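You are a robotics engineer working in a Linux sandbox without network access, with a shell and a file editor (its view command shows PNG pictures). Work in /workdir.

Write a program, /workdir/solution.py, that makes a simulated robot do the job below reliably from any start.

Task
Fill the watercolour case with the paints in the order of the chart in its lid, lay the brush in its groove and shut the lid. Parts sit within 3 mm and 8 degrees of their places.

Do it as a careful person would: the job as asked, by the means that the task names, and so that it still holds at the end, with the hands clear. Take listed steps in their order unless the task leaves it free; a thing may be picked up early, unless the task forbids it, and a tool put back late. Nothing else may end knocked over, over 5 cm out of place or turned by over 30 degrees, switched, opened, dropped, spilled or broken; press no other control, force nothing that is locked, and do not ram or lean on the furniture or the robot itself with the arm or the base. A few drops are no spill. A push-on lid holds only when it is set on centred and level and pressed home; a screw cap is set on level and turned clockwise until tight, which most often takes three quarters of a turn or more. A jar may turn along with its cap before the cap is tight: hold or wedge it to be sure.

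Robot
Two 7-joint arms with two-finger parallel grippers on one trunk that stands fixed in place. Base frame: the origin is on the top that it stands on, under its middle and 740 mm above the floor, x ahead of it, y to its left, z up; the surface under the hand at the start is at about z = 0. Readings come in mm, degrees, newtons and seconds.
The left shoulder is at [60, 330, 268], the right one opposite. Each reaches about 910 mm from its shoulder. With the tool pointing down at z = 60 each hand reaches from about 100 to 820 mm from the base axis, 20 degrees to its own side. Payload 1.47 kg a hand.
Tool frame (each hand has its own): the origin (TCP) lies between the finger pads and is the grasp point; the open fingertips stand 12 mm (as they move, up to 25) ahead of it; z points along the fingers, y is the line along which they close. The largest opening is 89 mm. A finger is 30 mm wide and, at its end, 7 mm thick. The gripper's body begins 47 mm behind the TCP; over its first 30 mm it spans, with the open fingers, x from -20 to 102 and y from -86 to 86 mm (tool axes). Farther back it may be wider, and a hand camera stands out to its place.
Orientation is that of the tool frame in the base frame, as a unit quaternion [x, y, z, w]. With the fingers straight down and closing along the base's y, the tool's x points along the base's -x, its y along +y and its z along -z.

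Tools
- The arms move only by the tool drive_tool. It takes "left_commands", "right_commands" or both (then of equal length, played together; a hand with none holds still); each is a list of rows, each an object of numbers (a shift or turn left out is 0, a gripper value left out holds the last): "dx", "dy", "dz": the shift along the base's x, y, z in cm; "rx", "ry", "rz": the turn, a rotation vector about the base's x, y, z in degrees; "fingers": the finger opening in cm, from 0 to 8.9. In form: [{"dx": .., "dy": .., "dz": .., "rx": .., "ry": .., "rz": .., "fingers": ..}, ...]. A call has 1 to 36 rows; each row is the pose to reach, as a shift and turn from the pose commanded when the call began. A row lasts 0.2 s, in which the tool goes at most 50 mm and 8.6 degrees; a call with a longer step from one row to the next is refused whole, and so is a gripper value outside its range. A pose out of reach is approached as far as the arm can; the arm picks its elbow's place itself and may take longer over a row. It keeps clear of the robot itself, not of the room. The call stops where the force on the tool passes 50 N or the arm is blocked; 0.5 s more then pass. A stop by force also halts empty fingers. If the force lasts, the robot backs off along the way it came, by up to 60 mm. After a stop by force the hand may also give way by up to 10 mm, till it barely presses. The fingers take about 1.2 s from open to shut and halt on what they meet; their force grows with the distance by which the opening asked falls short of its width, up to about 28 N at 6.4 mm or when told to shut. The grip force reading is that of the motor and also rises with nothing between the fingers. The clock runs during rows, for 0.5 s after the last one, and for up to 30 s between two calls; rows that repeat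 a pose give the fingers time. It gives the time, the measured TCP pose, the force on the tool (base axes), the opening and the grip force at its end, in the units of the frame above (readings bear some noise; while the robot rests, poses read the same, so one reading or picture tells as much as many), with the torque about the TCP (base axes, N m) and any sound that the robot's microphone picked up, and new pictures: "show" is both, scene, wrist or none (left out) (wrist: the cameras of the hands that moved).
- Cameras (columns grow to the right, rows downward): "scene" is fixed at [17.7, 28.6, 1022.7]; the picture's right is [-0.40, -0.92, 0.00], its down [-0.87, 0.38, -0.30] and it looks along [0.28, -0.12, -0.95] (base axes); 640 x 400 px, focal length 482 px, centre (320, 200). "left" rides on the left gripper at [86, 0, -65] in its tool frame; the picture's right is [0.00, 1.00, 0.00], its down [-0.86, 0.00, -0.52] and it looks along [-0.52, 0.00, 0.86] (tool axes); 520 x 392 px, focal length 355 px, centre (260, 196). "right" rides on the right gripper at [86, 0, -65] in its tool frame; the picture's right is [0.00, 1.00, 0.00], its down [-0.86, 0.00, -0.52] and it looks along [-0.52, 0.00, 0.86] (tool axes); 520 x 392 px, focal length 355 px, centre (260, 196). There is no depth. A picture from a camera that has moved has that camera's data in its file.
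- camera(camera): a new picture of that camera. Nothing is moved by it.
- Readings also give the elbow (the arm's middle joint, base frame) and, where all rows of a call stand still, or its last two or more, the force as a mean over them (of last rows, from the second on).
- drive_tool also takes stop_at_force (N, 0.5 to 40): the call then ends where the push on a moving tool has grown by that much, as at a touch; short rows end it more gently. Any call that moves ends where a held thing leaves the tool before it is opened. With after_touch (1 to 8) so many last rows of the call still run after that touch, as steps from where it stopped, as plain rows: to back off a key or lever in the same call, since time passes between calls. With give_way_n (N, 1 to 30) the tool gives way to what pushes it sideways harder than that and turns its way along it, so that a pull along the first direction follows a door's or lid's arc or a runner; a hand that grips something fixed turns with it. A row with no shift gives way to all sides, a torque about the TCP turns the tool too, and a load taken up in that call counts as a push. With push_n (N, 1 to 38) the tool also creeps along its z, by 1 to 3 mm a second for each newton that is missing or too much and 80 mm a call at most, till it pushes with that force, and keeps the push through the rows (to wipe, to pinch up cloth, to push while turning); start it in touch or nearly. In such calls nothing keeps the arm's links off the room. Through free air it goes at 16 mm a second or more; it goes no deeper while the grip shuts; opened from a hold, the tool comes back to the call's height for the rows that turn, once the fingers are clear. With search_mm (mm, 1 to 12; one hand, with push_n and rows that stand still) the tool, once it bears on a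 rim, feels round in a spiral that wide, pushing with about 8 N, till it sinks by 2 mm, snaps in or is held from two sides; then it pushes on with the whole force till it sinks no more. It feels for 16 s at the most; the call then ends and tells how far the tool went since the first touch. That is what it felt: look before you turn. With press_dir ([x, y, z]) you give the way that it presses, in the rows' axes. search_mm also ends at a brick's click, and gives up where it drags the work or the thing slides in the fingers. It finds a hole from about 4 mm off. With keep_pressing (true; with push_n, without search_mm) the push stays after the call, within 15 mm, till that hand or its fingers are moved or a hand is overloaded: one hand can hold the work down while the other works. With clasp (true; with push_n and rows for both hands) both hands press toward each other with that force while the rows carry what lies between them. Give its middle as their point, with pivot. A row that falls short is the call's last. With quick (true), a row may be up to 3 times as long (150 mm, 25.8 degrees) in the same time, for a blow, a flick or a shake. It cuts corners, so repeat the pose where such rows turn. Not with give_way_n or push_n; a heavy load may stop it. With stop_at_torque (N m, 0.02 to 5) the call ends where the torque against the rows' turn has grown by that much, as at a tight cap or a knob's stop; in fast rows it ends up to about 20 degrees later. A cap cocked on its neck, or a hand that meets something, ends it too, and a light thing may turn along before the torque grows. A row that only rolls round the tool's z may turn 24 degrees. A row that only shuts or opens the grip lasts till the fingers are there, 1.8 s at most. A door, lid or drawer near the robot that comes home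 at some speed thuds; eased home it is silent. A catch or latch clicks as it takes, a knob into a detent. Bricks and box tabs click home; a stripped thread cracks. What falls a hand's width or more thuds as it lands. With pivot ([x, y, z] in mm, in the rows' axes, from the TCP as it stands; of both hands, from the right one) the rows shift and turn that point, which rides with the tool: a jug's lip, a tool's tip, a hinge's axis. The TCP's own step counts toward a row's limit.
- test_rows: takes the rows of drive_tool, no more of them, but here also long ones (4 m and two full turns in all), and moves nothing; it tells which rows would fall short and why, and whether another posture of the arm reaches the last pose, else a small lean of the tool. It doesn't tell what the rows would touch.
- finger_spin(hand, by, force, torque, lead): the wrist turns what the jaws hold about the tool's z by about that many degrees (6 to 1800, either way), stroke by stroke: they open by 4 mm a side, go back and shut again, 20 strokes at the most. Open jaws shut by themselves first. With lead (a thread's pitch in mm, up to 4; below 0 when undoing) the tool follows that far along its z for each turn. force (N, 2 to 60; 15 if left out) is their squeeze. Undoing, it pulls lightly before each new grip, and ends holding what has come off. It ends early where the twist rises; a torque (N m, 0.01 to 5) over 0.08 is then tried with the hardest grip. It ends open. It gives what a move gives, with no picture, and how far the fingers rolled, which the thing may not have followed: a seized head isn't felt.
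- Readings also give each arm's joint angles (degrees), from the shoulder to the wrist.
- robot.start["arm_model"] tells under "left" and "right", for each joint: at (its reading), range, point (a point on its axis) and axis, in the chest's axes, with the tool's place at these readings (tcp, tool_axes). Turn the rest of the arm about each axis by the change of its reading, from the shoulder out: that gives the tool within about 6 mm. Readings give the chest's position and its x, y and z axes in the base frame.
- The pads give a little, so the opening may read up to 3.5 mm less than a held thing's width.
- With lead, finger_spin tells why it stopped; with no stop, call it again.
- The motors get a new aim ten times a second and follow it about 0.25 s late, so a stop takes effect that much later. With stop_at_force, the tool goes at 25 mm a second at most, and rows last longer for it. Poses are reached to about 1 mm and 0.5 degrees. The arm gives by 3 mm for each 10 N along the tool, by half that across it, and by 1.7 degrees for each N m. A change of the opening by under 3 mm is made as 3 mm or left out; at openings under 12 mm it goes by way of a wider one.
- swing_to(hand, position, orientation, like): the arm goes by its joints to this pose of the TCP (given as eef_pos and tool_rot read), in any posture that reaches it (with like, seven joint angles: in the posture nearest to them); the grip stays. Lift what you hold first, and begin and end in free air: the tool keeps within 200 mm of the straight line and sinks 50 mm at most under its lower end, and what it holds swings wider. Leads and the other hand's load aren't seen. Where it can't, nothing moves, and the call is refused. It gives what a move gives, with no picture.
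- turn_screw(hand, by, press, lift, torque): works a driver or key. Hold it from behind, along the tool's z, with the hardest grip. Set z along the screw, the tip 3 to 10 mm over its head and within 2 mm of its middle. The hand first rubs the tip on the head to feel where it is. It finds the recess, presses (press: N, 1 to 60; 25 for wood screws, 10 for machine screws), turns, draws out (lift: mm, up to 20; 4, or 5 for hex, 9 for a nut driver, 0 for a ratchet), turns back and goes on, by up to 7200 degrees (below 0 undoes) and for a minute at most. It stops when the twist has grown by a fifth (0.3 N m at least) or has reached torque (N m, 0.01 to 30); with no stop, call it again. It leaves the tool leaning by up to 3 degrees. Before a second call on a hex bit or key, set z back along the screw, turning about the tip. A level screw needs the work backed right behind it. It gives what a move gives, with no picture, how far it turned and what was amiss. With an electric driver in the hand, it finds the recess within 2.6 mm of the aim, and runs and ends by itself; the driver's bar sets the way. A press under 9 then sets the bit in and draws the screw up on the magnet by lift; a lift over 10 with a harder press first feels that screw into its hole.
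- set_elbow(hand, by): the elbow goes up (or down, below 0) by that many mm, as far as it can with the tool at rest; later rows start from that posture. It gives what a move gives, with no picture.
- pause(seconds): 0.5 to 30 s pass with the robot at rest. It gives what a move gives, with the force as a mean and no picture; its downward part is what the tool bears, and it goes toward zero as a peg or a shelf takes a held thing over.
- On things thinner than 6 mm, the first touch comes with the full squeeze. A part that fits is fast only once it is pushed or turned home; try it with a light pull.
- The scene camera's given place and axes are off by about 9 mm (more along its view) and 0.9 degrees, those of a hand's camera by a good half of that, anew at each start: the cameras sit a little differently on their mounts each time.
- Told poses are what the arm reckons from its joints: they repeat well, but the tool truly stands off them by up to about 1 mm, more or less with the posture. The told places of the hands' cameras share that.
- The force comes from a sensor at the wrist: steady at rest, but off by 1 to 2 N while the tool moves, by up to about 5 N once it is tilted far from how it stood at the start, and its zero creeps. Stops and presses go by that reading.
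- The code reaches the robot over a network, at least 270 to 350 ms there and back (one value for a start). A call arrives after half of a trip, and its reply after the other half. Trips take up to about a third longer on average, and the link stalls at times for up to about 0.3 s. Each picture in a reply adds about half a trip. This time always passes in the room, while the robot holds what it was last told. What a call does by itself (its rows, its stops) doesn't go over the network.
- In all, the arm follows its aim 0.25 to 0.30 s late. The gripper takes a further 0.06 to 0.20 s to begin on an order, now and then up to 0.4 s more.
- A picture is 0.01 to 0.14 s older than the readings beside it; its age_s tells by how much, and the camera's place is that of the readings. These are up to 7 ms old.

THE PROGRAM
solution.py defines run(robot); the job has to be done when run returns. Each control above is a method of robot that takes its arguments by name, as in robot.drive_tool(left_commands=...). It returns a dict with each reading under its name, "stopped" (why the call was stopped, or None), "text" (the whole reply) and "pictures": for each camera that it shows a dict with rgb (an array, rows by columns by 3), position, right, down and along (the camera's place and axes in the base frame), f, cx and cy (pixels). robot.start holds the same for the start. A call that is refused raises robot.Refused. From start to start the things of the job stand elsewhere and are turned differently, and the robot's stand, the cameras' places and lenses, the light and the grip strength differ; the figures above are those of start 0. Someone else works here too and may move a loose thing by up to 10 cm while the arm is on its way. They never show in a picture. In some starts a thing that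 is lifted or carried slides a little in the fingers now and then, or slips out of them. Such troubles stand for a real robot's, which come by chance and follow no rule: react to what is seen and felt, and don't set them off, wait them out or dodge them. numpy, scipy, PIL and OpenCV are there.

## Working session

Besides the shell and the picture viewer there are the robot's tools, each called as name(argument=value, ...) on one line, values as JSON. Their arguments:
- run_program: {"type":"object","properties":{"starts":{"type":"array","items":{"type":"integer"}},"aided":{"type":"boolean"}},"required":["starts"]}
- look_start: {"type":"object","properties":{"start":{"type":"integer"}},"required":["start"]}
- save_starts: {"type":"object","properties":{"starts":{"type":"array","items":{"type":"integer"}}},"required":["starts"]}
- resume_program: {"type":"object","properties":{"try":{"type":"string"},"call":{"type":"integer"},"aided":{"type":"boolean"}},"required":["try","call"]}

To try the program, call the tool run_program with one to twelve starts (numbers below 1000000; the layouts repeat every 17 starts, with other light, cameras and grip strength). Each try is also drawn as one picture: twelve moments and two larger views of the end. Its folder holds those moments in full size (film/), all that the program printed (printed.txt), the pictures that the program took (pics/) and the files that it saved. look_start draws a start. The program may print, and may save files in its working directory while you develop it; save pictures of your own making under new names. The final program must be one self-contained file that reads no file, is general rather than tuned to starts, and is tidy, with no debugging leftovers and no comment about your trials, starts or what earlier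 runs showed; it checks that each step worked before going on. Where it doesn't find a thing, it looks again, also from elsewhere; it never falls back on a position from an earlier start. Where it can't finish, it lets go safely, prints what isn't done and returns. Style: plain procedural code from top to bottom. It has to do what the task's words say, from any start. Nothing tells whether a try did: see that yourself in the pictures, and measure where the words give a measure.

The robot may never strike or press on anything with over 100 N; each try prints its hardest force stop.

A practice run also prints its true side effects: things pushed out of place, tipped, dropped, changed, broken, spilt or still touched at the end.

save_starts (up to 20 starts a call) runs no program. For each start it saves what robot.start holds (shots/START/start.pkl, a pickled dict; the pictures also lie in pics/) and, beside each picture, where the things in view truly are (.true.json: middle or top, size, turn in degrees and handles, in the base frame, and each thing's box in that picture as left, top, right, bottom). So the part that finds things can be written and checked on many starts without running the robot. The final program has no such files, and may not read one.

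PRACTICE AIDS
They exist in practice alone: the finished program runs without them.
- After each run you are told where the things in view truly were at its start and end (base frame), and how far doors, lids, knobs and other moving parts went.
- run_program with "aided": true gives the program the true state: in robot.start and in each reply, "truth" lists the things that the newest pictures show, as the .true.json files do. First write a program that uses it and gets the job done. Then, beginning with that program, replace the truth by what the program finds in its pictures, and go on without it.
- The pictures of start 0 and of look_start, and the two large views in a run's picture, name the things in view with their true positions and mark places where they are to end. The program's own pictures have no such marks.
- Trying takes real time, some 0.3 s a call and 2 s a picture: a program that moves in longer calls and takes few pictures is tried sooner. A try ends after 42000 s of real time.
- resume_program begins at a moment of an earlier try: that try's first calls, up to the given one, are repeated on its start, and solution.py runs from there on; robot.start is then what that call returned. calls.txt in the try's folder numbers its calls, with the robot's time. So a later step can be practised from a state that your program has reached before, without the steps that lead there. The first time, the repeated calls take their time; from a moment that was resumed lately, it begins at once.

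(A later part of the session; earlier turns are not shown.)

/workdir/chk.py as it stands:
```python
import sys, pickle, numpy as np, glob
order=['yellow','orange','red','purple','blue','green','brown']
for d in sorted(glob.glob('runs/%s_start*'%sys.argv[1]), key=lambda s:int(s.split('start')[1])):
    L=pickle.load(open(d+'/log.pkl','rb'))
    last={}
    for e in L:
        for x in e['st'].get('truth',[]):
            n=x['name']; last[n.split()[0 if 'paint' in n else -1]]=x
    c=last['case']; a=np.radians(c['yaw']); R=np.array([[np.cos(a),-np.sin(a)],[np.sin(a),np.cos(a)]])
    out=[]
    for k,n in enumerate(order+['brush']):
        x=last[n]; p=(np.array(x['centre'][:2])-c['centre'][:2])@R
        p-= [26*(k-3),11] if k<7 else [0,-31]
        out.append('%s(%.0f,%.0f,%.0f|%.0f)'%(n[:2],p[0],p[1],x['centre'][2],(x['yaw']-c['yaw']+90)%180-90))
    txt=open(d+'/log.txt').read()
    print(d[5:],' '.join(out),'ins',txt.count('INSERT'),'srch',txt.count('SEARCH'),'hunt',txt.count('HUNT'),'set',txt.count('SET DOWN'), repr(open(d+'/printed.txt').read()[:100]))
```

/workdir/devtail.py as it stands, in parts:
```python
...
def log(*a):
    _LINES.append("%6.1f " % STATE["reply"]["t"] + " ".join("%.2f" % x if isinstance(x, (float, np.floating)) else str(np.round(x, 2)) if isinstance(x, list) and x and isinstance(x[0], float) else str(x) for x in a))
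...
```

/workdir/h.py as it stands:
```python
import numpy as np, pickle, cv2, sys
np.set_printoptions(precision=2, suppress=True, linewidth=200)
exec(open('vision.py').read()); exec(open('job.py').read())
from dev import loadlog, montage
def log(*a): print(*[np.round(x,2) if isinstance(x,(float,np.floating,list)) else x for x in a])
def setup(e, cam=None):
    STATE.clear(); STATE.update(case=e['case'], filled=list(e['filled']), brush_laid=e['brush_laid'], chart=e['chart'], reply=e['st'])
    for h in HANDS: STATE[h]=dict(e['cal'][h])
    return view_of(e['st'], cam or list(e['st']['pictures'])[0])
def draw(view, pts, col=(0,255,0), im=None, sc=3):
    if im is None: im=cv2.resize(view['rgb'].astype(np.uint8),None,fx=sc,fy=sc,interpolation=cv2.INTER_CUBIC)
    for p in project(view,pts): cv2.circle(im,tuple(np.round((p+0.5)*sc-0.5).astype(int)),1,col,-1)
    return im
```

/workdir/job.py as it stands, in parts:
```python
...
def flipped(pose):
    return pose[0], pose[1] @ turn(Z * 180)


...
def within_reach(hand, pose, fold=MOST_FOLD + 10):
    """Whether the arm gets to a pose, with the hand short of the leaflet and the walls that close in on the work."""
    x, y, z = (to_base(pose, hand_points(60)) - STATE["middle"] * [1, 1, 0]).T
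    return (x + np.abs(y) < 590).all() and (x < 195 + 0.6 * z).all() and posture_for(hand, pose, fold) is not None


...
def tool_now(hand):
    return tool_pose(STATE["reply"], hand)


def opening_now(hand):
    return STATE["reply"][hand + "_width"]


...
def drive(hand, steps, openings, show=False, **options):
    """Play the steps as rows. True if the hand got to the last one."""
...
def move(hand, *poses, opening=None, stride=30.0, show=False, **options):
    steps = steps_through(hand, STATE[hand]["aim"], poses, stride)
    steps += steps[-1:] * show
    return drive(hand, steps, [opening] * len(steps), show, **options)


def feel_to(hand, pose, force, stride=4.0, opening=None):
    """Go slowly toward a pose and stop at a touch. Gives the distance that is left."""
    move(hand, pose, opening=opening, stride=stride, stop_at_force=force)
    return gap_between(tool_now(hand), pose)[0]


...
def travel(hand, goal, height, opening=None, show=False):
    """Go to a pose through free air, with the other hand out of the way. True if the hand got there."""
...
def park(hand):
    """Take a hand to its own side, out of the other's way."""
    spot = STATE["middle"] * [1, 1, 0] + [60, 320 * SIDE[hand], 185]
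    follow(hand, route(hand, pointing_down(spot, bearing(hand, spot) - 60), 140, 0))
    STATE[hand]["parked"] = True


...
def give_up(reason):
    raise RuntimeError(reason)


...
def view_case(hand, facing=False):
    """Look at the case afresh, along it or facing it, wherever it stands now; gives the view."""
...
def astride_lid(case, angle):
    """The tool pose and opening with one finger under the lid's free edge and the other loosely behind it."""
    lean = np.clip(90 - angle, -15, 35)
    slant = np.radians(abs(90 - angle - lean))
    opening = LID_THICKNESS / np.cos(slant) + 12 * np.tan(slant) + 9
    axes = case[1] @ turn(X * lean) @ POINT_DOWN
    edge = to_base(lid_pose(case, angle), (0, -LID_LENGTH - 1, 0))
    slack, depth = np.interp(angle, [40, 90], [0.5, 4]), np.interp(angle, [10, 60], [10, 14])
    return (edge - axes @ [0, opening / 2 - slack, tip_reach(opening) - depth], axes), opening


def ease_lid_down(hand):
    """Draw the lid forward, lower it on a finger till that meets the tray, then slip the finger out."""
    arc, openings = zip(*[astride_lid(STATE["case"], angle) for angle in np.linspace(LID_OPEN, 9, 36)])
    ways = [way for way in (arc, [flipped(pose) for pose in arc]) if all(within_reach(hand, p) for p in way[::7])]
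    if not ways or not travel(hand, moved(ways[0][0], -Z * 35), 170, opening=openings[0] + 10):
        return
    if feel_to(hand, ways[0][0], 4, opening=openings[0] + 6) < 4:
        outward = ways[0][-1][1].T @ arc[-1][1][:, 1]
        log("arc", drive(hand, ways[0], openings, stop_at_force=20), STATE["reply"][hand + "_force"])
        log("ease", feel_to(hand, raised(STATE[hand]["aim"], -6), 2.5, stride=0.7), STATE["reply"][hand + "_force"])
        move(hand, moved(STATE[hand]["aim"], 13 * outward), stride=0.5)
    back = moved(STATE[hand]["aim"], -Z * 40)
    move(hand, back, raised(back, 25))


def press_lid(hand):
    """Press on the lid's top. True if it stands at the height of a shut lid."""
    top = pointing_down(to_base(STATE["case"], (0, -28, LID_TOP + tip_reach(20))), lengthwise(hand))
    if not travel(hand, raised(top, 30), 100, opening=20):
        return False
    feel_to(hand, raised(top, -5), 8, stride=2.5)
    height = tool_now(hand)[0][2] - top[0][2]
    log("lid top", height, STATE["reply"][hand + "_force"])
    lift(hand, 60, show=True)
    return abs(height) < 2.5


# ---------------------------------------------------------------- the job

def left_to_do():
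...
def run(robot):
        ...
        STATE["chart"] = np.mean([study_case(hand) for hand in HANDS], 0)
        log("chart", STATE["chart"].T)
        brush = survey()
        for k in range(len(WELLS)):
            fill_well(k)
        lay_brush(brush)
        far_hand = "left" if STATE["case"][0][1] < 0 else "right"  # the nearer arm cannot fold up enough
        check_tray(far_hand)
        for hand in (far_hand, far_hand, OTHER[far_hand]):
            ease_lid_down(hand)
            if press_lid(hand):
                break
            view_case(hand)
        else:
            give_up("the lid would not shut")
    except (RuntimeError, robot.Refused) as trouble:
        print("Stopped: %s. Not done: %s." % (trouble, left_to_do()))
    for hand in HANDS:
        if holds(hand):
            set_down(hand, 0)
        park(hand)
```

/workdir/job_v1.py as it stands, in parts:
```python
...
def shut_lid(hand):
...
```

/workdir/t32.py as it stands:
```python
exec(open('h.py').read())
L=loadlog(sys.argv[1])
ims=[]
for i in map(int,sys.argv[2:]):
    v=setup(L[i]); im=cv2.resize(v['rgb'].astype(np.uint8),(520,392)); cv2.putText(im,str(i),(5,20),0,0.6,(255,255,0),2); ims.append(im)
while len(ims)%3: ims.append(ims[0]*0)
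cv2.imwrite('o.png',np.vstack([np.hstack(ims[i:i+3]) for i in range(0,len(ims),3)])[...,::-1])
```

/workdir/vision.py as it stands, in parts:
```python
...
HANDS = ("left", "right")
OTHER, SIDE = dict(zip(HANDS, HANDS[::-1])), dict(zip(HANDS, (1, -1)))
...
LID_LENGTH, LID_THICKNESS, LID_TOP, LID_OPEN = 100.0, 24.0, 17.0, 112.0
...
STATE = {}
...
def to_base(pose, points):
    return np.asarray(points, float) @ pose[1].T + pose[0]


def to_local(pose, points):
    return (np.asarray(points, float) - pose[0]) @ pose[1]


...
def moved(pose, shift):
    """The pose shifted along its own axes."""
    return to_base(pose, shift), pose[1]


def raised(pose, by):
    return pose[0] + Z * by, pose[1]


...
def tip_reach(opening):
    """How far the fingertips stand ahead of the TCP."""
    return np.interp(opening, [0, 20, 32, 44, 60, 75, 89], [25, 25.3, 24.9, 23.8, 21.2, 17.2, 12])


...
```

```bash
cd /workdir; python3 chk.py 032; grep -hE "lid top| arc | ease " runs/032_start*/log.txt runs/031_start*/log.txt | cut -c1-100 | paste - - - | head -40; awk '$1>=335' runs/032_start32/log.txt | cut -c1-300
```

```text
032_start25 ye(0,-0,27|0) or(-0,-0,27|0) re(-0,0,27|0) pu(0,0,27|0) bl(1,-1,27|0) gr(0,-1,27|0) br(0,0,27|0) br(-0,-0,25|0) ins 8 srch 0 hunt 1 set 0 ''
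032_start29 ye(0,-0,27|0) or(-1,-0,27|0) re(0,-0,27|0) pu(0,-0,27|0) bl(0,0,27|0) gr(-1,0,27|0) br(0,0,27|0) br(-0,-0,25|0) ins 9 srch 0 hunt 0 set 0 ''
032_start30 ye(0,0,27|0) or(0,0,27|0) re(0,-1,27|0) pu(0,0,27|1) bl(0,-0,27|0) gr(0,-0,27|0) br(0,1,27|0) br(1,0,25|1) ins 9 srch 1 hunt 0 set 0 ''
032_start31 ye(-1,-1,27|0) or(-1,-0,27|0) re(-0,-1,27|0) pu(-0,-1,27|0) bl(-0,-0,27|0) gr(-0,0,27|0) br(-0,-0,27|0) br(0,-0,25|0) ins 7 srch 0 hunt 0 set 0 ''
032_start32 ye(-1,0,27|0) or(-0,-1,27|0) re(-0,-0,27|-1) pu(-0,-0,27|0) bl(-0,-0,27|0) gr(0,-1,27|0) br(0,-1,27|-1) br(-2,-0,25|0) ins 7 srch 0 hunt 0 set 0 'Stopped: the case was not found. Not done: the lid.\n'
032_start33 ye(-0,-0,27|0) or(-0,-1,27|1) re(0,-0,27|0) pu(-0,1,27|0) bl(1,0,27|0) gr(0,1,27|0) br(0,0,27|0) br(2,0,25|1) ins 9 srch 0 hunt 0 set 0 ''
032_start34 ye(0,0,27|0) or(0,-0,27|0) re(1,0,27|0) pu(-0,0,27|0) bl(-0,-0,27|0) gr(1,0,27|0) br(-0,1,27|0) br(1,-0,25|0) ins 7 srch 0 hunt 0 set 0 ''
032_start35 ye(-0,1,27|0) or(0,0,27|0) re(0,-1,27|0) pu(0,0,27|-1) bl(1,-0,27|0) gr(-0,-1,27|0) br(-0,-1,27|-1) br(0,-0,25|0) ins 8 srch 0 hunt 0 set 0 ''
032_start47 ye(1,0,27|0) or(0,0,27|0) re(1,0,27|0) pu(0,0,27|0) bl(1,-0,27|0) gr(1,-0,27|0) br(1,-0,27|0) br(-0,0,25|0) ins 9 srch 0 hunt 0 set 0 ''
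032_start49 ye(-1,1,27|-1) or(0,1,27|0) re(-1,1,27|0) pu(-0,-0,27|0) bl(-1,1,27|0) gr(-1,-0,27|0) br(-1,-1,27|-1) br(-2,-0,25|0) ins 9 srch 0 hunt 0 set 0 ''
032_start50 ye(-0,-0,27|0) or(1,0,27|1) re(0,1,27|0) pu(1,0,27|0) bl(-0,1,27|0) gr(0,1,27|0) br(0,0,27|0) br(2,0,25|0) ins 8 srch 0 hunt 1 set 0 ''
032_start64 ye(0,0,27|0) or(0,0,27|0) re(0,0,27|0) pu(0,0,27|0) bl(1,-0,27|0) gr(0,-0,27|0) br(0,-0,27|0) br(1,0,25|0) ins 7 srch 0 hunt 0 set 0 ''
 413.8 arc True [-0.9  0.2 -0.4]	 416.7 ease 1.74 [-0.2  0.1  0.4]	 430.6 lid top -0.30 [0.1 0.4 0.8]
 377.0 arc True [-1.5  0.5 -0.1]	 379.6 ease 2.31 [-0.5  0.8  0.7]	 393.2 lid top 0.20 [-0.2  0.5  0.7]
 396.1 arc True [-1.3  0.4  0.5]	 398.5 ease 1.82 [-0.5  0.4  1. ]	 412.3 lid top 0.00 [0.  0.5 1.3]
 379.5 arc True [-0.1  0.5 -0.2]	 381.9 ease 1.91 [0.3 0.4 0.4]	 395.8 lid top 0.00 [-0.4 -0.1  0.7]
 366.2 arc True [-1.1  0.8 -0.3]	 368.9 ease 1.87 [-0.4  0.3  0.2]	 403.2 arc True [-1.6 -0.5 -0.1]
 405.8 ease 2.01 [-0.5 -0.5  0.5]	 430.8 lid top 0.20 [-0.6 -0.9  1.1]	 372.5 arc True [-1.1  0.1 -0.1]
 375.2 ease 2.03 [-0.2  0.   0.6]	 388.9 lid top 0.20 [-0.2  0.2  1. ]	 394.3 arc True [-1.2 -0.1  0.1]
 397.1 ease 1.83 [-0.7 -0.2  1.9]	 411.1 lid top -0.20 [-0.4  0.   0.7]	 394.4 arc True [-0.6  0.  -0.2]
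 396.9 ease 1.93 [-0.1 -0.3 -0.2]	 410.9 lid top 0.00 [ 0.4 -0.3  0.6]	 387.8 arc True [-0.8  1.4 -0.6]
 390.4 ease 2.01 [-0.7  0.2  0.1]	 403.9 lid top 0.00 [-0.4 -0.3  0.8]	 461.0 arc True [-1.8  0.2 -0.2]
 463.3 ease 2.38 [0.  0.6 0.4]	 488.5 lid top 0.60 [-0.7 -0.4  1. ]	 369.8 arc True [-1.3  0.2 -0.1]
 372.7 ease 1.15 [-0.8  0.1 -0.4]	 386.6 lid top 0.00 [0.  0.1 0.8]	 369.2 arc True [-1.6  0.6 -0.7]
 371.7 ease 2.02 [-0.9  0.8 -0.4]	 385.5 lid top 0.10 [-0.8  0.4  0.1]	 377.6 arc True [-0.9  0.2  0.2]
 380.2 ease 2.19 [0.1 0.  0.7]	 393.7 lid top 0.70 [ 0.8 -0.1  0.6]	 390.6 arc True [-1.2  0.1 -0.5]
 393.2 ease 1.82 [-0.9  0.   0.3]	 407.0 lid top 0.00 [-0.3  0.3  0.6]	 387.6 arc True [ 0.2  1.1 -0.2]
 390.3 ease 1.60 [0.9 0.8 0.5]	 404.0 lid top -0.10 [0.9 0.2 0.5]	 373.3 arc True [-0.2 -0.1  0. ]
 376.0 ease 1.84 [0.4 0.2 0. ]	 390.1 lid top 0.10 [0.3 0.1 0.9]	 389.3 arc True [-0.7  0.1 -0.8]
 391.8 ease 2.11 [-0.1 -0.4 -0.7]	 405.8 lid top -0.20 [-0.3 -0.1  0.5]	 379.6 arc True [-1.3  0.3  1.6]
 382.2 ease 2.23 [-0.4  0.5  2.5]	 395.8 lid top 0.30 [-0.2  0.2  0.3]	 357.7 arc True [ 0.5 -0.6 -0.4]
 360.3 ease 1.58 [ 0.1 -0.7  0.6]	 374.3 lid top -0.30 [ 0.5 -0.2  0.5]	 992.1 arc True [-0.4 -0.1 -0.4]
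 994.6 ease 2.07 [-0.3  0.1 -0.4]	1008.6 lid top -0.20 [0.  0.2 0.4]	 396.8 arc True [-1.7 -0.2 -0.2]
 399.2 ease 2.38 [-0.6 -0.2  0.6]	 412.9 lid top 0.50 [-0.5  0.1  0.7]	 403.1 arc True [-1.7  1.1 -0.7]
 405.6 ease 1.85 [-0.7  0.9 -0.8]	 419.6 lid top -0.20 [-0.5  0.5  1. ]	 394.0 arc True [-2.3  0.2  0. ]
 396.6 ease 1.87 [-1.4  0.4  0.9]	 410.4 lid top -0.10 [-0.4  0.1  1.1]	
 [0.81 0.43 0.11 0.19 0.31 0.52 0.24]
 [0.   0.02 0.1  0.56 0.72 0.21 0.1 ]]
 [[4.6 7.6 2.1 4.6 4.6]
 [2.3 7.  3.6 4.3 5. ]
 [1.  6.3 5.  4.4 4.9]
 [5.8 3.1 6.7 3.6 3.7]
 [6.9 1.1 7.7 5.2 3.7]
 [6.5 4.9 6.  6.1 2.3]
 [3.1 5.2 4.4 4.6 3.8]] None
 [[4.6 7.6 2.1 4.6 4.6 7.7 2.8 3.1 5.4]
 [2.3 7.  3.6 4.3 5.  7.9 1.2 2.5 4.6]
 [1.  6.3 5.  4.4 4.9 7.5 2.3 2.4 3.9]
 [5.8 3.1 6.7 3.6 3.7 5.9 6.1 4.3 1.4]
 [6.9 1.1 7.7 5.2 3.7 4.2 6.9 5.3 3.3]
 [6.5 4.9 6.  6.1 2.3 5.  6.1 4.1 4.4]
 [3.1 5.2 4.4 4.6 3.8 6.6 2.9 1.2 3.3]] [ 255.23 -133.11   27.4 ]
 [[4.6 7.6 2.1 7.7 3.1 5.4 3.1 5.6 4.3]
 [2.3 7.  3.6 7.9 2.5 4.6 0.5 6.3 3.8]
 [1.  6.3 5.  7.5 2.4 3.9 2.7 6.1 4.1]
 [5.8 3.1 6.7 5.9 4.3 1.4 7.4 5.3 4.2]
 [6.9 1.1 7.7 4.2 5.3 3.3 8.1 5.3 5.9]
 [6.5 4.9 6.  5.  4.1 4.4 7.2 1.  6.4]
 [3.1 5.2 4.4 6.6 1.2 3.3 2.9 4.7 4.4]] [ 255.23 -133.11   27.4 ]
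 [[7.7 3.1 5.4 3.1 4.3 5.  0.5 8.4 5.6]
 [7.9 2.5 4.6 0.5 3.8 2.5 3.7 8.  6.2]
 [7.5 2.4 3.9 2.7 4.1 0.7 5.7 7.3 5.9]
 [5.9 4.3 1.4 7.4 4.2 6.5 8.3 4.1 5. ]
 [4.2 5.3 3.3 8.1 5.9 7.6 8.9 0.5 5. ]
 [5.  4.1 4.4 7.2 6.4 7.1 7.3 6.1 1. ]
 [6.6 1.2 3.3 2.9 4.4 3.4 4.8 6.4 4.5]] [ 255.23 -133.11   27.4 ]
 341.3    pic 45 call 171 ['right'] [('brush', [281.0, 124.0, 25.0], -113.0, 46)]
 343.7 view case 0.79 [310. 110.  25.]
 343.7 case fit [-0.05  0.15  0.14] 0.99 79
 350.4    pic 46 call 175 ['right'] 
 351.8 view case 0.79 [310. 110.  25.]
 351.8 case fit [0.21 0.05 0.13] 1.00 122
 351.8 off seat 0 [ 0.01  0.19 -0.03] [-0.07 -0.05  0.11] 1.00
 351.8 off seat 0 [-0.05  0.44  0.  ] [-0.02  0.    0.4 ] 0.93
 351.8 sits 0 [0.68 2.32]
 351.8 off seat 1 [ 0.4  -0.48 -0.02] [ 0.   -0.04  0.27] 1.00
 351.8 off seat 1 [ 0.21 -0.45  0.01] [0.01 0.02 0.45] 1.00
 351.8 sits 1 [1.55 2.22]
 351.8 off seat 2 [-0.27 -0.14 -0.02] [-0.01 -0.06 -0.17] 1.00
 351.8 off seat 2 [-0.65  0.03 -0.  ] [0.   0.07 0.15] 1.00
 351.8 sits 2 [0.5  1.23]
 351.8 off seat 3 [ 0.19 -0.36 -0.02] [-0.05 -0.02  0.15] 1.00
 351.8 off seat 3 [-0.26 -0.2  -0.01] [-0.01  0.12 -0.36] 1.00
 351.8 sits 3 [0.91 1.09]
 351.8 off seat 4 [ 0.08 -0.1  -0.02] [-0.1  -0.01 -0.15] 1.00
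 351.8 off seat 4 [-0.23 -0.   -0.01] [-0.02  0.12  0.63] 1.00
 351.8 sits 4 [1.64 0.9 ]
 351.8 off seat 5 [ 0.11 -0.64 -0.03] [-0.15  0.    0.16] 1.00
 351.8 off seat 5 [-0.21 -0.55 -0.  ] [ 0.01  0.18 -0.4 ] 1.00
 351.8 sits 5 [1.88 0.8 ]
 351.8 off seat 6 [-0.22  0.25 -0.02] [-0.1  -0.01 -0.29] 1.00
 351.8 off seat 6 [-0.61  0.37 -0.01] [ 0.01  0.17 -0.18] 1.00
 351.8 sits 6 [0.96 0.38]
 351.8 brush sits [-1.09 -0.27  0.08] [0.   0.1  0.04] 0.90
 351.8 brush sits [-1.5  -0.39  0.12] [ 0.   -0.09  0.28] 0.89
 366.2 arc True [-1.1  0.8 -0.3]
 368.9 ease 1.87 [-0.4  0.3  0.2]
 368.9    ! call 180 drive_tool ['right hand out of reach, approached as far as the arm can: row 17 (row 17: the arm would meet the other arm; short by 3.0 mm and 0.0 degrees)', 'right q [123  38 -50 117  -8  44  18]']
 374.1    ! call 181 drive_tool ['right hand out of reach, approached as far as the arm can: row 1 (row 1: the arm would meet the other arm; short by 20.0 mm and 0.0 degrees)']
 375.1    ! call 182 drive_tool ['heard: thud', 'stopped in row 8 (right hand): the held thing left the tool; the commanded pose is now the measured one', 'STOPPED stopped in row 8 (right hand): the held thing left the tool; the commanded pose is now the measured ', 'right q [101  20 -39 119  17  46
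 377.3    ! call 183 drive_tool ['right q [124  38 -51 117  -8  44  17]']
 379.2    ! call 184 drive_tool ['right q [111   7 -52 123  10  42 -14]']
 379.2    pic 47 call 184 ['right'] [('case', [310.0, 110.0, 17.0], -113.0, 0), ('purple', [320.0, 106.0, 27.0], 67.0, 0), ('blue', [310.0, 82.0, 27.0], -113.0, 0), ('green', [299.0, 58.0, 27.0], -113.0, 0), ('brush', [282.0, 124.0, 25.0], -113.0, 46), ('lid', [310.0, 110.0, 37.0], -0.0, None)]
 382.1    pic 48 call 185 ['scene'] 
 382.1 scene case 0.43 [310.  96.  25.]
 382.1    ! call 186 swing_to ['right q [ 60   4   0 123   2  41  -8]']
 391.1    pic 49 call 190 ['right'] 
 392.5 hand case 0.42 [312. 108.  25.]
 392.5    pic 50 call 191 ['right'] 
 395.7 hand case 0.41 [ 174. -110.   25.]
 395.7    pic 51 call 192 ['right'] 
 399.0 hand case 0.37 [ 174. -118.   25.]
 399.0    ! call 193 swing_to ['right q [  38  -35   -1  138    7   86 -141]']
 401.4    pic 52 call 194 ['right'] 
 404.6 hand case 0.34 [310. 106.  25.]
 404.6    pic 53 call 195 ['right'] 
 408.1 hand case 0.41 [316. 112.  25.]
 408.1    pic 54 call 196 ['right'] 
 411.5 hand case 0.37 [ 330. -260.   25.]
 411.5    pic 55 call 197 ['right'] 
 415.9 hand case 0.39 [316. 106.  25.]
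```

View /workdir/runs/032_start32/film.png

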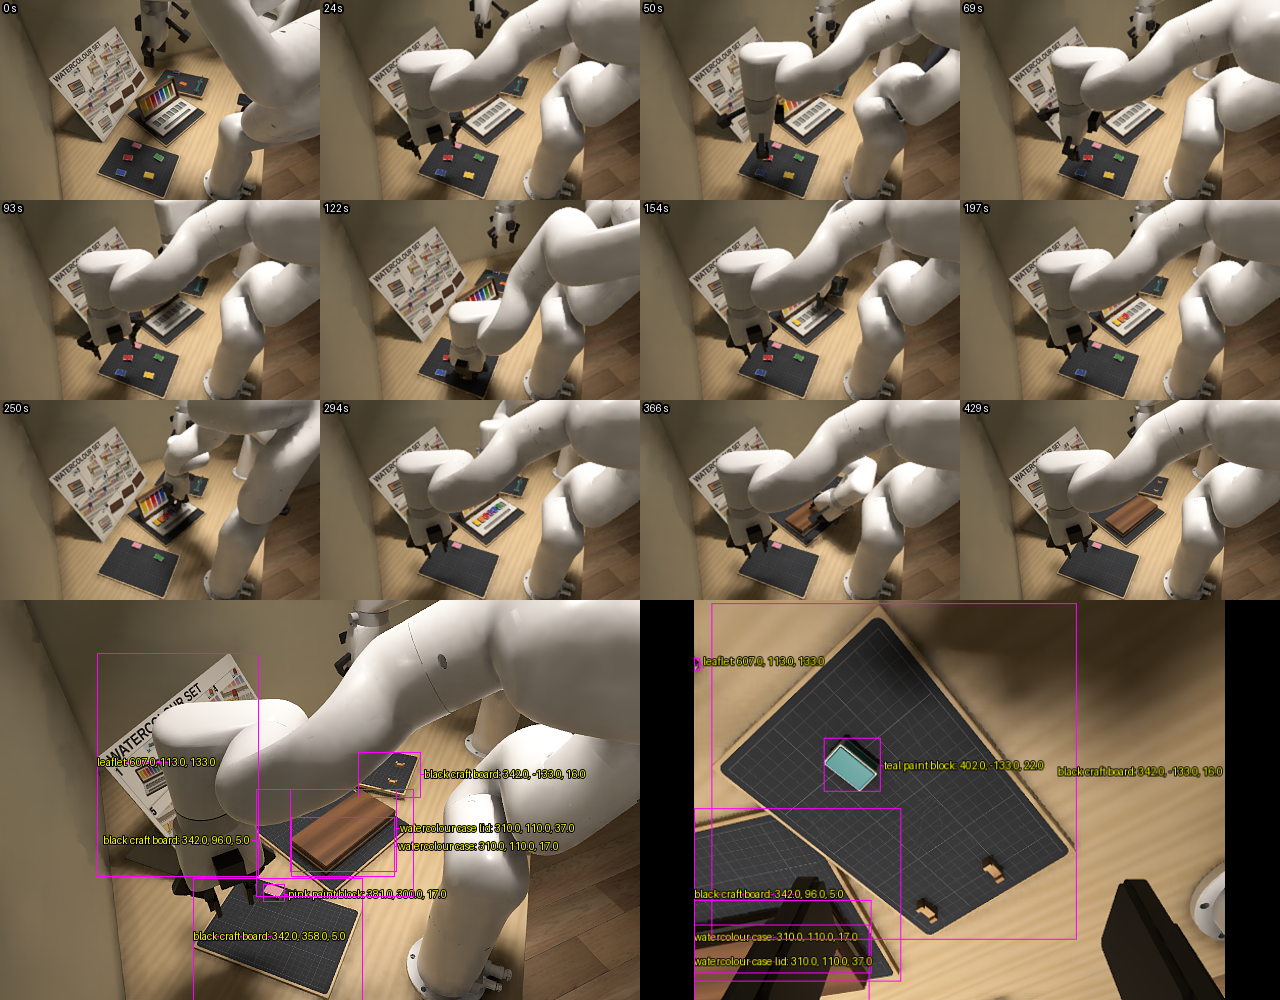

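```bash
cd /workdir; for s in 49 33 50 30 47; do echo == $s; grep -E "^ *[0-9]+\.[0-9] " runs/032_start$s/log.txt | awk '/brush sits/{f=1} f' | cut -c1-260; done; grep -h "! call" runs/03[12]_start*/log.txt | grep -vE "swing_to \['(left|right) q|drive_tool \['(left|right) q" | sed -E 's/^ *[0-9.]+ +! call [0-9]+ //; s/[0-9.]+/N/g' | cut -c1-150 | sort | uniq -c | sort -rn | head -30; tail -12 runs/032_start32/calls.txt | cut -c1-200
```

```text
== 49
 373.0 brush sits [-0.53 -0.21  0.06] [ 0.    0.13 -0.15] 0.79
 373.0 brush sits [-1.2  -0.07  0.14] [-0.   -0.07  0.01] 0.87
 387.8 arc True [-0.8  1.4 -0.6]
 390.4 ease 2.01 [-0.7  0.2  0.1]
 396.4    ! call 191 drive_tool ['right hand out of reach, approached as far as the arm can: row 2 (row 2: the arm would meet the other arm; short by 16.0 mm and 0.0 degrees)']
 403.9 lid top 0.00 [-0.4 -0.3  0.8]
 403.9    pic 51 call 194 ['right'] [('blue', [310.0, 82.0, 27.0], -113.0, 0), ('brown', [288.0, 35.0, 27.0], 66.0, 0), ('lid', [309.0, 110.0, 37.0], -0.0, None)]
 405.4    ! call 195 swing_to ['left q [-18 -26   0 149   0  57 -60]', 'right q [ 62  13   1 118  -1  49  -3]']
== 33
 377.8 brush sits [1.19 0.02 0.02] [0.   0.09 0.03] 0.83
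 377.8 brush sits [ 1.25 -0.05  0.05] [-0.    0.17  0.01] 0.87
 403.2 arc True [-1.6 -0.5 -0.1]
 405.8 ease 2.01 [-0.5 -0.5  0.5]
 405.8    ! call 199 drive_tool ['heard: thud']
 413.5    ! call 201 swing_to ['right q [ 52   2  26 141 -58  40  27]']
 417.1    ! call 203 swing_to ['left q [  2 -31 -16 152 -10  58 -52]', 'right q [ 75  11   2 125 -33  57  38]']
 430.8 lid top 0.20 [-0.6 -0.9  1.1]
 430.8    pic 49 call 209 ['right'] [('lid', [299.0, 85.0, 37.0], -0.0, None)]
 432.3    ! call 210 swing_to ['left q [-13 -30  -1 152  -1  58 -59]', 'right q [ 74   6 -11 127   2  47 143]']
 434.8    ! call 212 swing_to ['right q [ 66   6  -3 127   0  47 144]']
 439.2    ! call 214 swing_to ['right q [ 44 -16   1 145   0  51 107]']
 442.4    ! call 216 swing_to ['right q [ 22 -27   0 151   0  56  68]']
== 50
 437.2 brush sits [ 1.29 -0.11  0.03] [0.   0.09 0.03] 0.84
 437.2 brush sits [ 1.18 -0.01  0.07] [-0.    0.18 -0.1 ] 0.77
 461.0 arc True [-1.8  0.2 -0.2]
 463.3 ease 2.38 [0.  0.6 0.4]
 463.3    ! call 225 drive_tool ['heard: thud']
 471.0    ! call 227 swing_to ['right q [ 52   2  26 141 -59  40  27]']
 474.7    ! call 229 swing_to ['right q [ 76  11   2 126 -33  57  38]']
 488.5 lid top 0.60 [-0.7 -0.4  1. ]
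 488.5    pic 53 call 235 ['right'] [('red', [307.0, 112.0, 27.0], -82.0, 0), ('lid', [299.0, 85.0, 37.0], -0.0, None)]
 490.0    ! call 236 swing_to ['left q [-13 -30  -1 152  -1  58 -59]', 'right q [ 71   6  -8 127   1  46 143]']
 492.7    ! call 238 swing_to ['left q [-13 -30  -1 152  -1  58 -59]', 'right q [ 62   6   0 127   0  46 144]']
 496.3    ! call 240 swing_to ['left q [-13 -30  -1 152  -1  58 -59]', 'right q [ 43 -16   2 145   1  51 106]']
 499.8    ! call 242 swing_to ['right q [ 22 -27   0 151   0  57  68]']
== 30
 381.6 brush sits [ 1.44 -0.12  0.  ] [-0.    0.08  0.12] 0.77
 381.6 brush sits [1.34 0.03 0.08] [-0.    0.14  0.38] 0.77
 396.1 arc True [-1.3  0.4  0.5]
 398.5 ease 1.82 [-0.5  0.4  1. ]
 398.5    ! call 188 drive_tool ['heard: thud']
 412.3 lid top 0.00 [0.  0.5 1.3]
 412.3    pic 48 call 192 ['left'] [('blue', [282.0, -160.0, 27.0], -90.0, 0), ('brown', [283.0, -212.0, 27.0], -90.0, 0), ('lid', [271.0, -134.0, 37.0], -0.0, None)]
== 47
 379.6 brush sits [ 0.24 -0.75  0.03] [ 0.    0.1  -0.65] 0.71
 379.6 brush sits [ 0.52 -0.86  0.1 ] [-0.    0.2   0.07] 0.67
 394.4 arc True [-0.6  0.  -0.2]
 396.9 ease 1.93 [-0.1 -0.3 -0.2]
 410.9 lid top 0.00 [ 0.4 -0.3  0.6]
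 410.9    pic 48 call 195 ['left'] [('brush', [241.0, -134.0, 25.0], -90.0, 41), ('lid', [272.0, -134.0, 37.0], -0.0, None)]
     13 drive_tool ['heard: thud']
      3 drive_tool ['the right tool went since the first touch: [N, N, -N]']
      3 drive_tool ['the right tool went since the first touch: [-N, -N, -N]']
      3 drive_tool ['stopped in row N (right hand): the held thing left the tool; the commanded pose is now the measured one', 'STOPPED stopped in row N (righ
      2 drive_tool ['the right tool went since the first touch: [-N, N, -N]']
      2 drive_tool ['right hand out of reach, approached as far as the arm can: row N (row N: the arm would meet the other arm; short by N mm and N degrees)']
      1 drive_tool ['the right tool went since the first touch: [N, -N, -N]']
      1 drive_tool ['the right tool went since the first touch: [-N, -N, -N]', 'stopped in row N (right hand): it sank and bears again, or is held from two si
      1 drive_tool ['the left tool went since the first touch: [-N, N, N]']
      1 drive_tool ['stopped in row N (left hand): the held thing left the tool; the commanded pose is now the measured one', 'STOPPED stopped in row N (left 
      1 drive_tool ['right hand out of reach, approached as far as the arm can: row N (row N: the arm would meet the other arm; short by N mm and N degrees)',
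      1 drive_tool ['heard: thud', 'stopped in row N (right hand): the held thing left the tool; the commanded pose is now the measured one', 'STOPPED stopped
      1 drive_tool ['heard: thud', 'right q [  N -N -N N -N  N  N]']
192 399.0 s drive_tool
193 401.4 s swing_to
194 404.6 s drive_tool
195 408.1 s drive_tool
196 411.5 s drive_tool
197 415.9 s drive_tool
198 418.1 s drive_tool
199 420.1 s drive_tool
200 422.3 s drive_tool
201 424.5 s drive_tool
202 426.9 s drive_tool
203 428.5 s drive_tool
```

```bash
cd /workdir; python3 - <<'EOF'
s=open('job.py').read()
def rep(a,b):
    global s
    assert s.count(a)==1,a
    s=s.replace(a,b)
rep('''    """The tool pose and opening with one finger under the lid's free edge and the other loosely behind it."""
    lean = np.clip(90 - angle, -15, 35)
''','''    """The tool pose and opening with one finger under the lid's free edge and the other loosely behind it.

    The edge is taken toward the robot's middle, where the wrist has most room between the shoulders.
    """
    aside = np.clip(to_local(case, case[0] * [1, 0, 1])[0], -55, 55)
    lean = np.clip(90 - angle, -15, 35)
''')
rep('(0, -LID_LENGTH - 1, 0))','(aside, -LID_LENGTH - 1, 0))')
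rep('''    if not travel(hand, raised(top, 30), 100, opening=20):
        return False
''','''    if not any(travel(hand, raised(top, 30), 100, opening=20) for _ in range(3)):
        return False
''')
rep('''# ---------------------------------------------------------------- the job
''','''def shut_lid(first_hand):
    for hand in (first_hand, first_hand, OTHER[first_hand]):
        ease_lid_down(hand)
        if press_lid(hand):
            return
        view_case(hand)
    give_up("the lid would not shut")


# ---------------------------------------------------------------- the job
''')
rep('''        for hand in (far_hand, far_hand, OTHER[far_hand]):
            ease_lid_down(hand)
            if press_lid(hand):
                break
            view_case(hand)
        else:
            give_up("the lid would not shut")
''','''        shut_lid(far_hand)
''')
open('job.py','w').write(s)
EOF
cat mkresume.py; cp snip.txt snip_brush.txt; cat > snip.txt <<'EOF'
shut_lid("left" if STATE["case"][0][1] < 0 else "right")
for hand in HANDS:
    park(hand)
EOF
python3 mkresume.py 032_start32 46 snip.txt
```

```text
# usage: mkresume.py run pic snippet_file
import sys,pickle,base64,re
run,pic,snip=sys.argv[1],int(sys.argv[2]),open(sys.argv[3]).read()
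L=pickle.load(open('runs/%s/log.pkl'%run,'rb')); e=L[pic]
def plain(x):
    import numpy as np
    if isinstance(x,np.ndarray): return ('arr',x.tolist())
    if isinstance(x,dict): return {k:plain(v) for k,v in x.items()}
    if isinstance(x,tuple): return ('tup',[plain(v) for v in x])
    if isinstance(x,np.generic): return x.item()
    return x
st=dict(case=e['case'],middle=e['case'][0],chart=e['chart'],brush_laid=e['brush_laid'],filled=list(e['filled']),**e['cal'])
code='''
def _un(x):
    if isinstance(x,dict): return {k:_un(v) for k,v in x.items()}
    if isinstance(x,tuple): return np.array(x[1]) if x[0]=='arr' else tuple(_un(v) for v in x[1])
    return x
def run(robot):
    STATE.clear(); STATE.update(_un(%r))
    STATE.update(robot=robot, reply=robot.start, chest=np.array(robot.start["chest position"], float), places={}, spares=[], misses=[])
    STATE["filled"]=set(STATE["filled"])
    for hand in HANDS:
        STATE[hand]["aim"]=tool_now(hand); STATE[hand]["white"]=STATE[hand]["white"].astype(np.float32)
%s
'''%(plain(st),''.join('    '+l+'\n' for l in snip.split('\n')))
open('solution.py','w').write(open('vision.py').read()+open('job.py').read()+code+open('devtail.py').read())
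print('resume at call',e['n'])
resume at call 175
```

resume_program(try="032_start32", call=175, aided=true)

```text
start 32: the program ran to its end; ended at 389 s after 12 calls; force stops 0; side effects: none; picture: runs/033_start32/film.png
truly, at the start (base frame, mm): watercolour case middle [309.0, 110.0, 17.0], turned -113.0 degrees; yellow paint block middle [292.0, 393.0, 17.0], turned -84.0 degrees; orange paint block middle [327.0, -104.0, 23.0], turned -102.0 degrees; red paint block middle [387.0, 358.0, 17.0], turned -76.0 degrees; purple paint block middle [391.0, -193.0, 18.0], turned -90.0 degrees; blue paint block middle [381.0, 418.0, 17.0], turned -85.0 degrees; green paint block middle [286.0, 319.0, 17.0], turned -102.0 degrees; brown paint block middle [396.0, -74.0, 25.0], turned -75.0 degrees; travel brush middle [255.0, -135.0, 28.0], turned -90.0 degrees; teal paint block middle [402.0, -133.0, 22.0], turned -84.0 degrees; watercolour case lid middle [384.0, 78.0, 68.0], turned to 112.0 degrees (shut 0.0, open 112.0); black craft board middle [342.0, -133.0, 16.0], turned -90.0 degrees; black craft board middle [341.0, 96.0, 5.0], turned -113.0 degrees; pink paint block middle [381.0, 300.0, 17.0], turned -92.0 degrees; leaflet middle [607.0, 113.0, 133.0], turned -90.0 degrees; black craft board middle [342.0, 358.0, 5.0], turned -90.0 degrees
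truly, at the end (base frame, mm): watercolour case middle [309.0, 110.0, 17.0], turned -113.0 degrees; yellow paint block middle [351.0, 178.0, 27.0], turned -113.0 degrees; orange paint block middle [340.0, 154.0, 27.0], turned 67.0 degrees; red paint block middle [330.0, 130.0, 27.0], turned -114.0 degrees; blue paint block middle [309.0, 82.0, 27.0], turned -113.0 degrees; green paint block middle [299.0, 58.0, 27.0], turned -113.0 degrees; brown paint block middle [289.0, 34.0, 27.0], turned 66.0 degrees; teal paint block middle [402.0, -133.0, 22.0], turned -84.0 degrees; black craft board middle [342.0, -133.0, 16.0], turned -90.0 degrees; black craft board middle [342.0, 358.0, 5.0], turned -90.0 degrees; pink paint block middle [381.0, 300.0, 17.0], turned -92.0 degrees; watercolour case lid middle [309.0, 110.0, 37.0], turned to -0.0 degrees (shut 0.0, open 112.0); black craft board middle [342.0, 96.0, 5.0], turned -113.0 degrees; leaflet middle [607.0, 113.0, 133.0], turned -90.0 degrees
truly, parts that move: watercolour case lid turns from 0 (shut) to 112 (open) degrees: 112 at the start, -0 to 112 on the way, -0 at the end
```

```bash
cd /workdir; cut -c1-260 runs/033_start32/log.txt; for d in runs/03[12]_start*; do awk '/ ease /{f=1} f' $d/log.txt | grep -c thud; done | tr '\n' ' '
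```

```text
 365.2 arc True [-1.2  1.1 -0.3]
 367.7 ease 2.11 [-0.6  0.5 -0.5]
 367.7    ! call 5 drive_tool ['heard: thud']
 381.1 lid top 0.20 [ 0.  -0.7  0.6]
 381.1    pic 0 call 9 ['right'] [('case', [309.0, 110.0, 17.0], -113.0, 0), ('yellow', [351.0, 178.0, 27.0], -113.0, 0), ('orange', [340.0, 154.0, 27.0], 67.0, 0), ('red', [330.0, 130.0, 27.0], -114.0, 0), ('purple', [319.0, 106.0, 27.0], 67.0, 0), ('blue', [
1 1 0 1 0 0 1 1 0 1 1 0 1 0 1 1 1 1 0 1 0 0 1 1 
```

```bash
cd /workdir; cat > snip.txt <<'EOF'
hand = "left" if STATE["case"][0][1] < 0 else "right"
arc, openings = zip(*[astride_lid(STATE["case"], angle) for angle in np.linspace(LID_OPEN, 9, 36)])
ways = [way for way in (arc, [flipped(pose) for pose in arc]) if all(within_reach(hand, p) for p in way[::7])]
travel(hand, moved(ways[0][0], -Z * 35), 170, opening=openings[0] + 10)
feel_to(hand, ways[0][0], 4, opening=openings[0] + 6)
outward = ways[0][-1][1].T @ arc[-1][1][:, 1]
drive(hand, ways[0], openings, stop_at_force=20)
def report(tag):
    r = robot.camera(camera=hand)
    t = tool_now(hand); op = opening_now(hand)
    corner = lambda thick: to_local(STATE["case"], to_base(t, outward * (op / 2 + thick) + Z * tip_reach(op)))[1:]
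    log(tag, [x.get("now") for x in r["truth"] if "lid" in x["name"]], "pad corner", corner(0), "outer", corner(7), STATE["reply"][hand + "_force"])
report("arc")
feel_to(hand, raised(STATE[hand]["aim"], -6), 2.5, stride=0.7)
report("ease")
start = STATE[hand]["aim"]
for i in range(1, 14):
    move(hand, moved(start, i * outward), stride=0.5)
    report(i)
EOF
python3 mkresume.py 032_start32 46 snip.txt
```

```text
resume at call 175
```

resume_program(try="032_start32", call=175, aided=true)

```text
start 32: the program ran to its end; ended at 392 s after 32 calls; force stops 0; side effects: none; picture: runs/034_start32/film.png
truly, at the start (base frame, mm): watercolour case middle [309.0, 110.0, 17.0], turned -113.0 degrees; yellow paint block middle [292.0, 393.0, 17.0], turned -84.0 degrees; orange paint block middle [327.0, -104.0, 23.0], turned -102.0 degrees; red paint block middle [387.0, 358.0, 17.0], turned -76.0 degrees; purple paint block middle [391.0, -193.0, 18.0], turned -90.0 degrees; blue paint block middle [381.0, 418.0, 17.0], turned -85.0 degrees; green paint block middle [286.0, 319.0, 17.0], turned -102.0 degrees; brown paint block middle [396.0, -74.0, 25.0], turned -75.0 degrees; travel brush middle [255.0, -135.0, 28.0], turned -90.0 degrees; teal paint block middle [402.0, -133.0, 22.0], turned -84.0 degrees; watercolour case lid middle [384.0, 78.0, 68.0], turned to 112.0 degrees (shut 0.0, open 112.0); black craft board middle [342.0, -133.0, 16.0], turned -90.0 degrees; black craft board middle [341.0, 96.0, 5.0], turned -113.0 degrees; pink paint block middle [381.0, 300.0, 17.0], turned -92.0 degrees; leaflet middle [607.0, 113.0, 133.0], turned -90.0 degrees; black craft board middle [342.0, 358.0, 5.0], turned -90.0 degrees
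truly, at the end (base frame, mm): watercolour case middle [310.0, 110.0, 17.0], turned -113.0 degrees; watercolour case lid middle [310.0, 110.0, 37.0], turned to -0.0 degrees (shut 0.0, open 112.0); black craft board middle [342.0, 96.0, 5.0], turned -113.0 degrees; black craft board middle [342.0, 358.0, 5.0], turned -90.0 degrees; pink paint block middle [381.0, 300.0, 17.0], turned -92.0 degrees; black craft board middle [342.0, -133.0, 16.0], turned -90.0 degrees; teal paint block middle [402.0, -133.0, 22.0], turned -84.0 degrees; leaflet middle [607.0, 113.0, 133.0], turned -90.0 degrees
truly, parts that move: watercolour case lid turns from 0 (shut) to 112 (open) degrees: 112 at the start, -0 to 112 on the way, -0 at the end
```

```bash
cd /workdir; grep -v " pic " runs/034_start32/log.txt | cut -c1-200; python3 t32.py 034_start32 0 1 4 7 9 12
```

```text
 365.0 arc [8.2] pad corner [-44.     7.14] outer [-49.74   3.14] [-1.4  0.6 -0.4]
 368.0 ease [5.9] pad corner [-44.39   3.14] outer [-50.13  -0.86] [-0.5  0.4  0. ]
 369.9 1 [5.9] pad corner [-44.39   3.14] outer [-50.13  -0.86] [-0.3  0.4  0. ]
 371.7 2 [3.7] pad corner [-45.93   1.95] outer [-51.67  -2.06] [-2.8  0.   3.5]
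 373.4 3 [3.9] pad corner [-45.81   2.14] outer [-51.55  -1.86] [-1.   0.9  0.4]
 375.2 4 [1.5] pad corner [-48.03   0.34] outer [-53.77  -3.66] [-0.8  0.4 -0.6]
 376.9 5 [1.2] pad corner [-48.48   0.74] outer [-54.22  -3.26] [-0.4  0.5 -0.5]
 376.9    ! call 17 drive_tool ['heard: thud']
 378.7 6 [0.3] pad corner [-48.69  -0.46] outer [-54.43  -4.46] [-0.8  0.5 -0.4]
 380.6 7 [-0.] pad corner [-50.46  -0.86] outer [-56.2   -4.86] [ 0.   0.5 -0.1]
 382.2 8 [-0.] pad corner [-50.45  -1.76] outer [-56.19  -5.76] [0.  0.5 0. ]
 384.1 9 [-0.] pad corner [-52.01  -1.96] outer [-57.75  -5.96] [-0.2  0.6 -0.3]
 385.8 10 [-0.] pad corner [-51.77  -2.76] outer [-57.51  -6.76] [-0.1  0.7  0. ]
 387.6 11 [-0.] pad corner [-53.49  -2.76] outer [-59.23  -6.76] [ 0.   0.3 -0.1]
 389.5 12 [-0.] pad corner [-54.12  -4.16] outer [-59.86  -8.16] [0.  0.5 0. ]
 391.1 13 [-0.] pad corner [-55.15  -3.96] outer [-60.89  -7.96] [0.1 0.6 0. ]
```

```bash
cd /workdir; cat > snip.txt <<'EOF'
shut_lid("left" if STATE["case"][0][1] < 0 else "right")
EOF
sed -i 's/13 \* outward), stride=0.5)/13 * outward), stride=1.5)/' job.py; python3 mkresume.py 032_start32 46 snip.txt; for d in runs/03[12]_start*; do echo $d $(awk '/ ease /{f=1} f' $d/log.txt | grep -c thud) $(grep -E "^ *[0-9.]+ +pic " $d/log.txt | tail -2 | head -1 | awk '{print $3, $5}'); done
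```

```text
resume at call 175
runs/031_start17 1 46 172
runs/031_start18 1 49 174
runs/031_start19 0 46 179
runs/031_start20 1 47 180
runs/031_start21 0 45 165
runs/031_start22 0 48 178
runs/031_start23 1 47 177
runs/031_start24 1 44 164
runs/031_start25 0 113 420
runs/031_start26 1 49 183
runs/031_start27 1 50 188
runs/031_start28 0 48 179
runs/032_start25 1 52 195
runs/032_start29 0 48 176
runs/032_start30 1 47 183
runs/032_start31 1 46 176
runs/032_start32 1 54 196
runs/032_start33 1 48 189
runs/032_start34 0 46 171
runs/032_start35 1 49 179
runs/032_start47 0 47 186
runs/032_start49 0 50 185
runs/032_start50 1 52 215
runs/032_start64 1 45 174
```

resume_program(try="032_start32", call=175, aided=true)

```text
start 32: the program ran to its end; ended at 379 s after 9 calls; force stops 0; side effects: none; picture: runs/035_start32/film.png
truly, at the start (base frame, mm): watercolour case middle [309.0, 110.0, 17.0], turned -113.0 degrees; yellow paint block middle [292.0, 393.0, 17.0], turned -84.0 degrees; orange paint block middle [327.0, -104.0, 23.0], turned -102.0 degrees; red paint block middle [387.0, 358.0, 17.0], turned -76.0 degrees; purple paint block middle [391.0, -193.0, 18.0], turned -90.0 degrees; blue paint block middle [381.0, 418.0, 17.0], turned -85.0 degrees; green paint block middle [286.0, 319.0, 17.0], turned -102.0 degrees; brown paint block middle [396.0, -74.0, 25.0], turned -75.0 degrees; travel brush middle [255.0, -135.0, 28.0], turned -90.0 degrees; teal paint block middle [402.0, -133.0, 22.0], turned -84.0 degrees; watercolour case lid middle [384.0, 78.0, 68.0], turned to 112.0 degrees (shut 0.0, open 112.0); black craft board middle [342.0, -133.0, 16.0], turned -90.0 degrees; black craft board middle [341.0, 96.0, 5.0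], turned -113.0 degrees; pink paint block middle [381.0, 300.0, 17.0], turned -92.0 degrees; leaflet middle [607.0, 113.0, 133.0], turned -90.0 degrees; black craft board middle [342.0, 358.0, 5.0], turned -90.0 degrees
truly, at the end (base frame, mm): watercolour case middle [309.0, 110.0, 17.0], turned -113.0 degrees; watercolour case lid middle [309.0, 110.0, 37.0], turned to -0.0 degrees (shut 0.0, open 112.0); black craft board middle [342.0, 96.0, 5.0], turned -113.0 degrees; black craft board middle [342.0, 358.0, 5.0], turned -90.0 degrees; pink paint block middle [381.0, 300.0, 17.0], turned -92.0 degrees; black craft board middle [342.0, -133.0, 16.0], turned -90.0 degrees; teal paint block middle [402.0, -133.0, 22.0], turned -84.0 degrees; leaflet middle [607.0, 113.0, 133.0], turned -90.0 degrees
truly, parts that move: watercolour case lid turns from 0 (shut) to 112 (open) degrees: 112 at the start, -0 to 112 on the way, -0 at the end
```

```bash
cd /workdir; grep -v " pic " runs/035_start32/log.txt | cut -c1-200
```

```text
 365.1 arc True [-1.4  0.9 -0.3]
 367.6 ease 2.11 [-0.5  0.9 -0.5]
 367.6    ! call 5 drive_tool ['heard: thud']
 377.6 lid top 0.20 [ 0.1 -0.1 -0.2]
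```

```bash
cd /workdir; sed -i 's/13 \* outward), stride=1.5)/13 * outward + 2 * Z), stride=0.5)/' job.py; grep -n "outward" job.py; python3 mkresume.py 032_start32 46 snip.txt
```

```text
791:        outward = ways[0][-1][1].T @ arc[-1][1][:, 1]
794:        move(hand, moved(STATE[hand]["aim"], 13 * outward + 2 * Z), stride=0.5)
resume at call 175
```

resume_program(try="032_start32", call=175, aided=true)

```text
start 32: the program ran to its end; ended at 383 s after 9 calls; force stops 0; side effects: none; picture: runs/036_start32/film.png
truly, at the start (base frame, mm): watercolour case middle [309.0, 110.0, 17.0], turned -113.0 degrees; yellow paint block middle [292.0, 393.0, 17.0], turned -84.0 degrees; orange paint block middle [327.0, -104.0, 23.0], turned -102.0 degrees; red paint block middle [387.0, 358.0, 17.0], turned -76.0 degrees; purple paint block middle [391.0, -193.0, 18.0], turned -90.0 degrees; blue paint block middle [381.0, 418.0, 17.0], turned -85.0 degrees; green paint block middle [286.0, 319.0, 17.0], turned -102.0 degrees; brown paint block middle [396.0, -74.0, 25.0], turned -75.0 degrees; travel brush middle [255.0, -135.0, 28.0], turned -90.0 degrees; teal paint block middle [402.0, -133.0, 22.0], turned -84.0 degrees; watercolour case lid middle [384.0, 78.0, 68.0], turned to 112.0 degrees (shut 0.0, open 112.0); black craft board middle [342.0, -133.0, 16.0], turned -90.0 degrees; black craft board middle [341.0, 96.0, 5.0], turned -113.0 degrees; pink paint block middle [381.0, 300.0, 17.0], turned -92.0 degrees; leaflet middle [607.0, 113.0, 133.0], turned -90.0 degrees; black craft board middle [342.0, 358.0, 5.0], turned -90.0 degrees
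truly, at the end (base frame, mm): watercolour case middle [309.0, 110.0, 17.0], turned -113.0 degrees; watercolour case lid middle [309.0, 110.0, 37.0], turned to -0.0 degrees (shut 0.0, open 112.0); black craft board middle [342.0, 96.0, 5.0], turned -113.0 degrees; black craft board middle [342.0, 358.0, 5.0], turned -90.0 degrees; pink paint block middle [381.0, 300.0, 17.0], turned -92.0 degrees; black craft board middle [342.0, -133.0, 16.0], turned -90.0 degrees; teal paint block middle [402.0, -133.0, 22.0], turned -84.0 degrees; leaflet middle [607.0, 113.0, 133.0], turned -90.0 degrees
truly, parts that move: watercolour case lid turns from 0 (shut) to 112 (open) degrees: 112 at the start, -0 to 112 on the way, -0 at the end
```

```bash
cd /workdir; grep -v " pic " runs/036_start32/log.txt | cut -c1-200
```

```text
 365.2 arc True [-1.7  1.  -0.6]
 367.9 ease 2.20 [-1.5  0.3  0.8]
 367.9    ! call 5 drive_tool ['heard: thud']
 381.4 lid top 0.20 [-0.2 -0.7  0.3]
```

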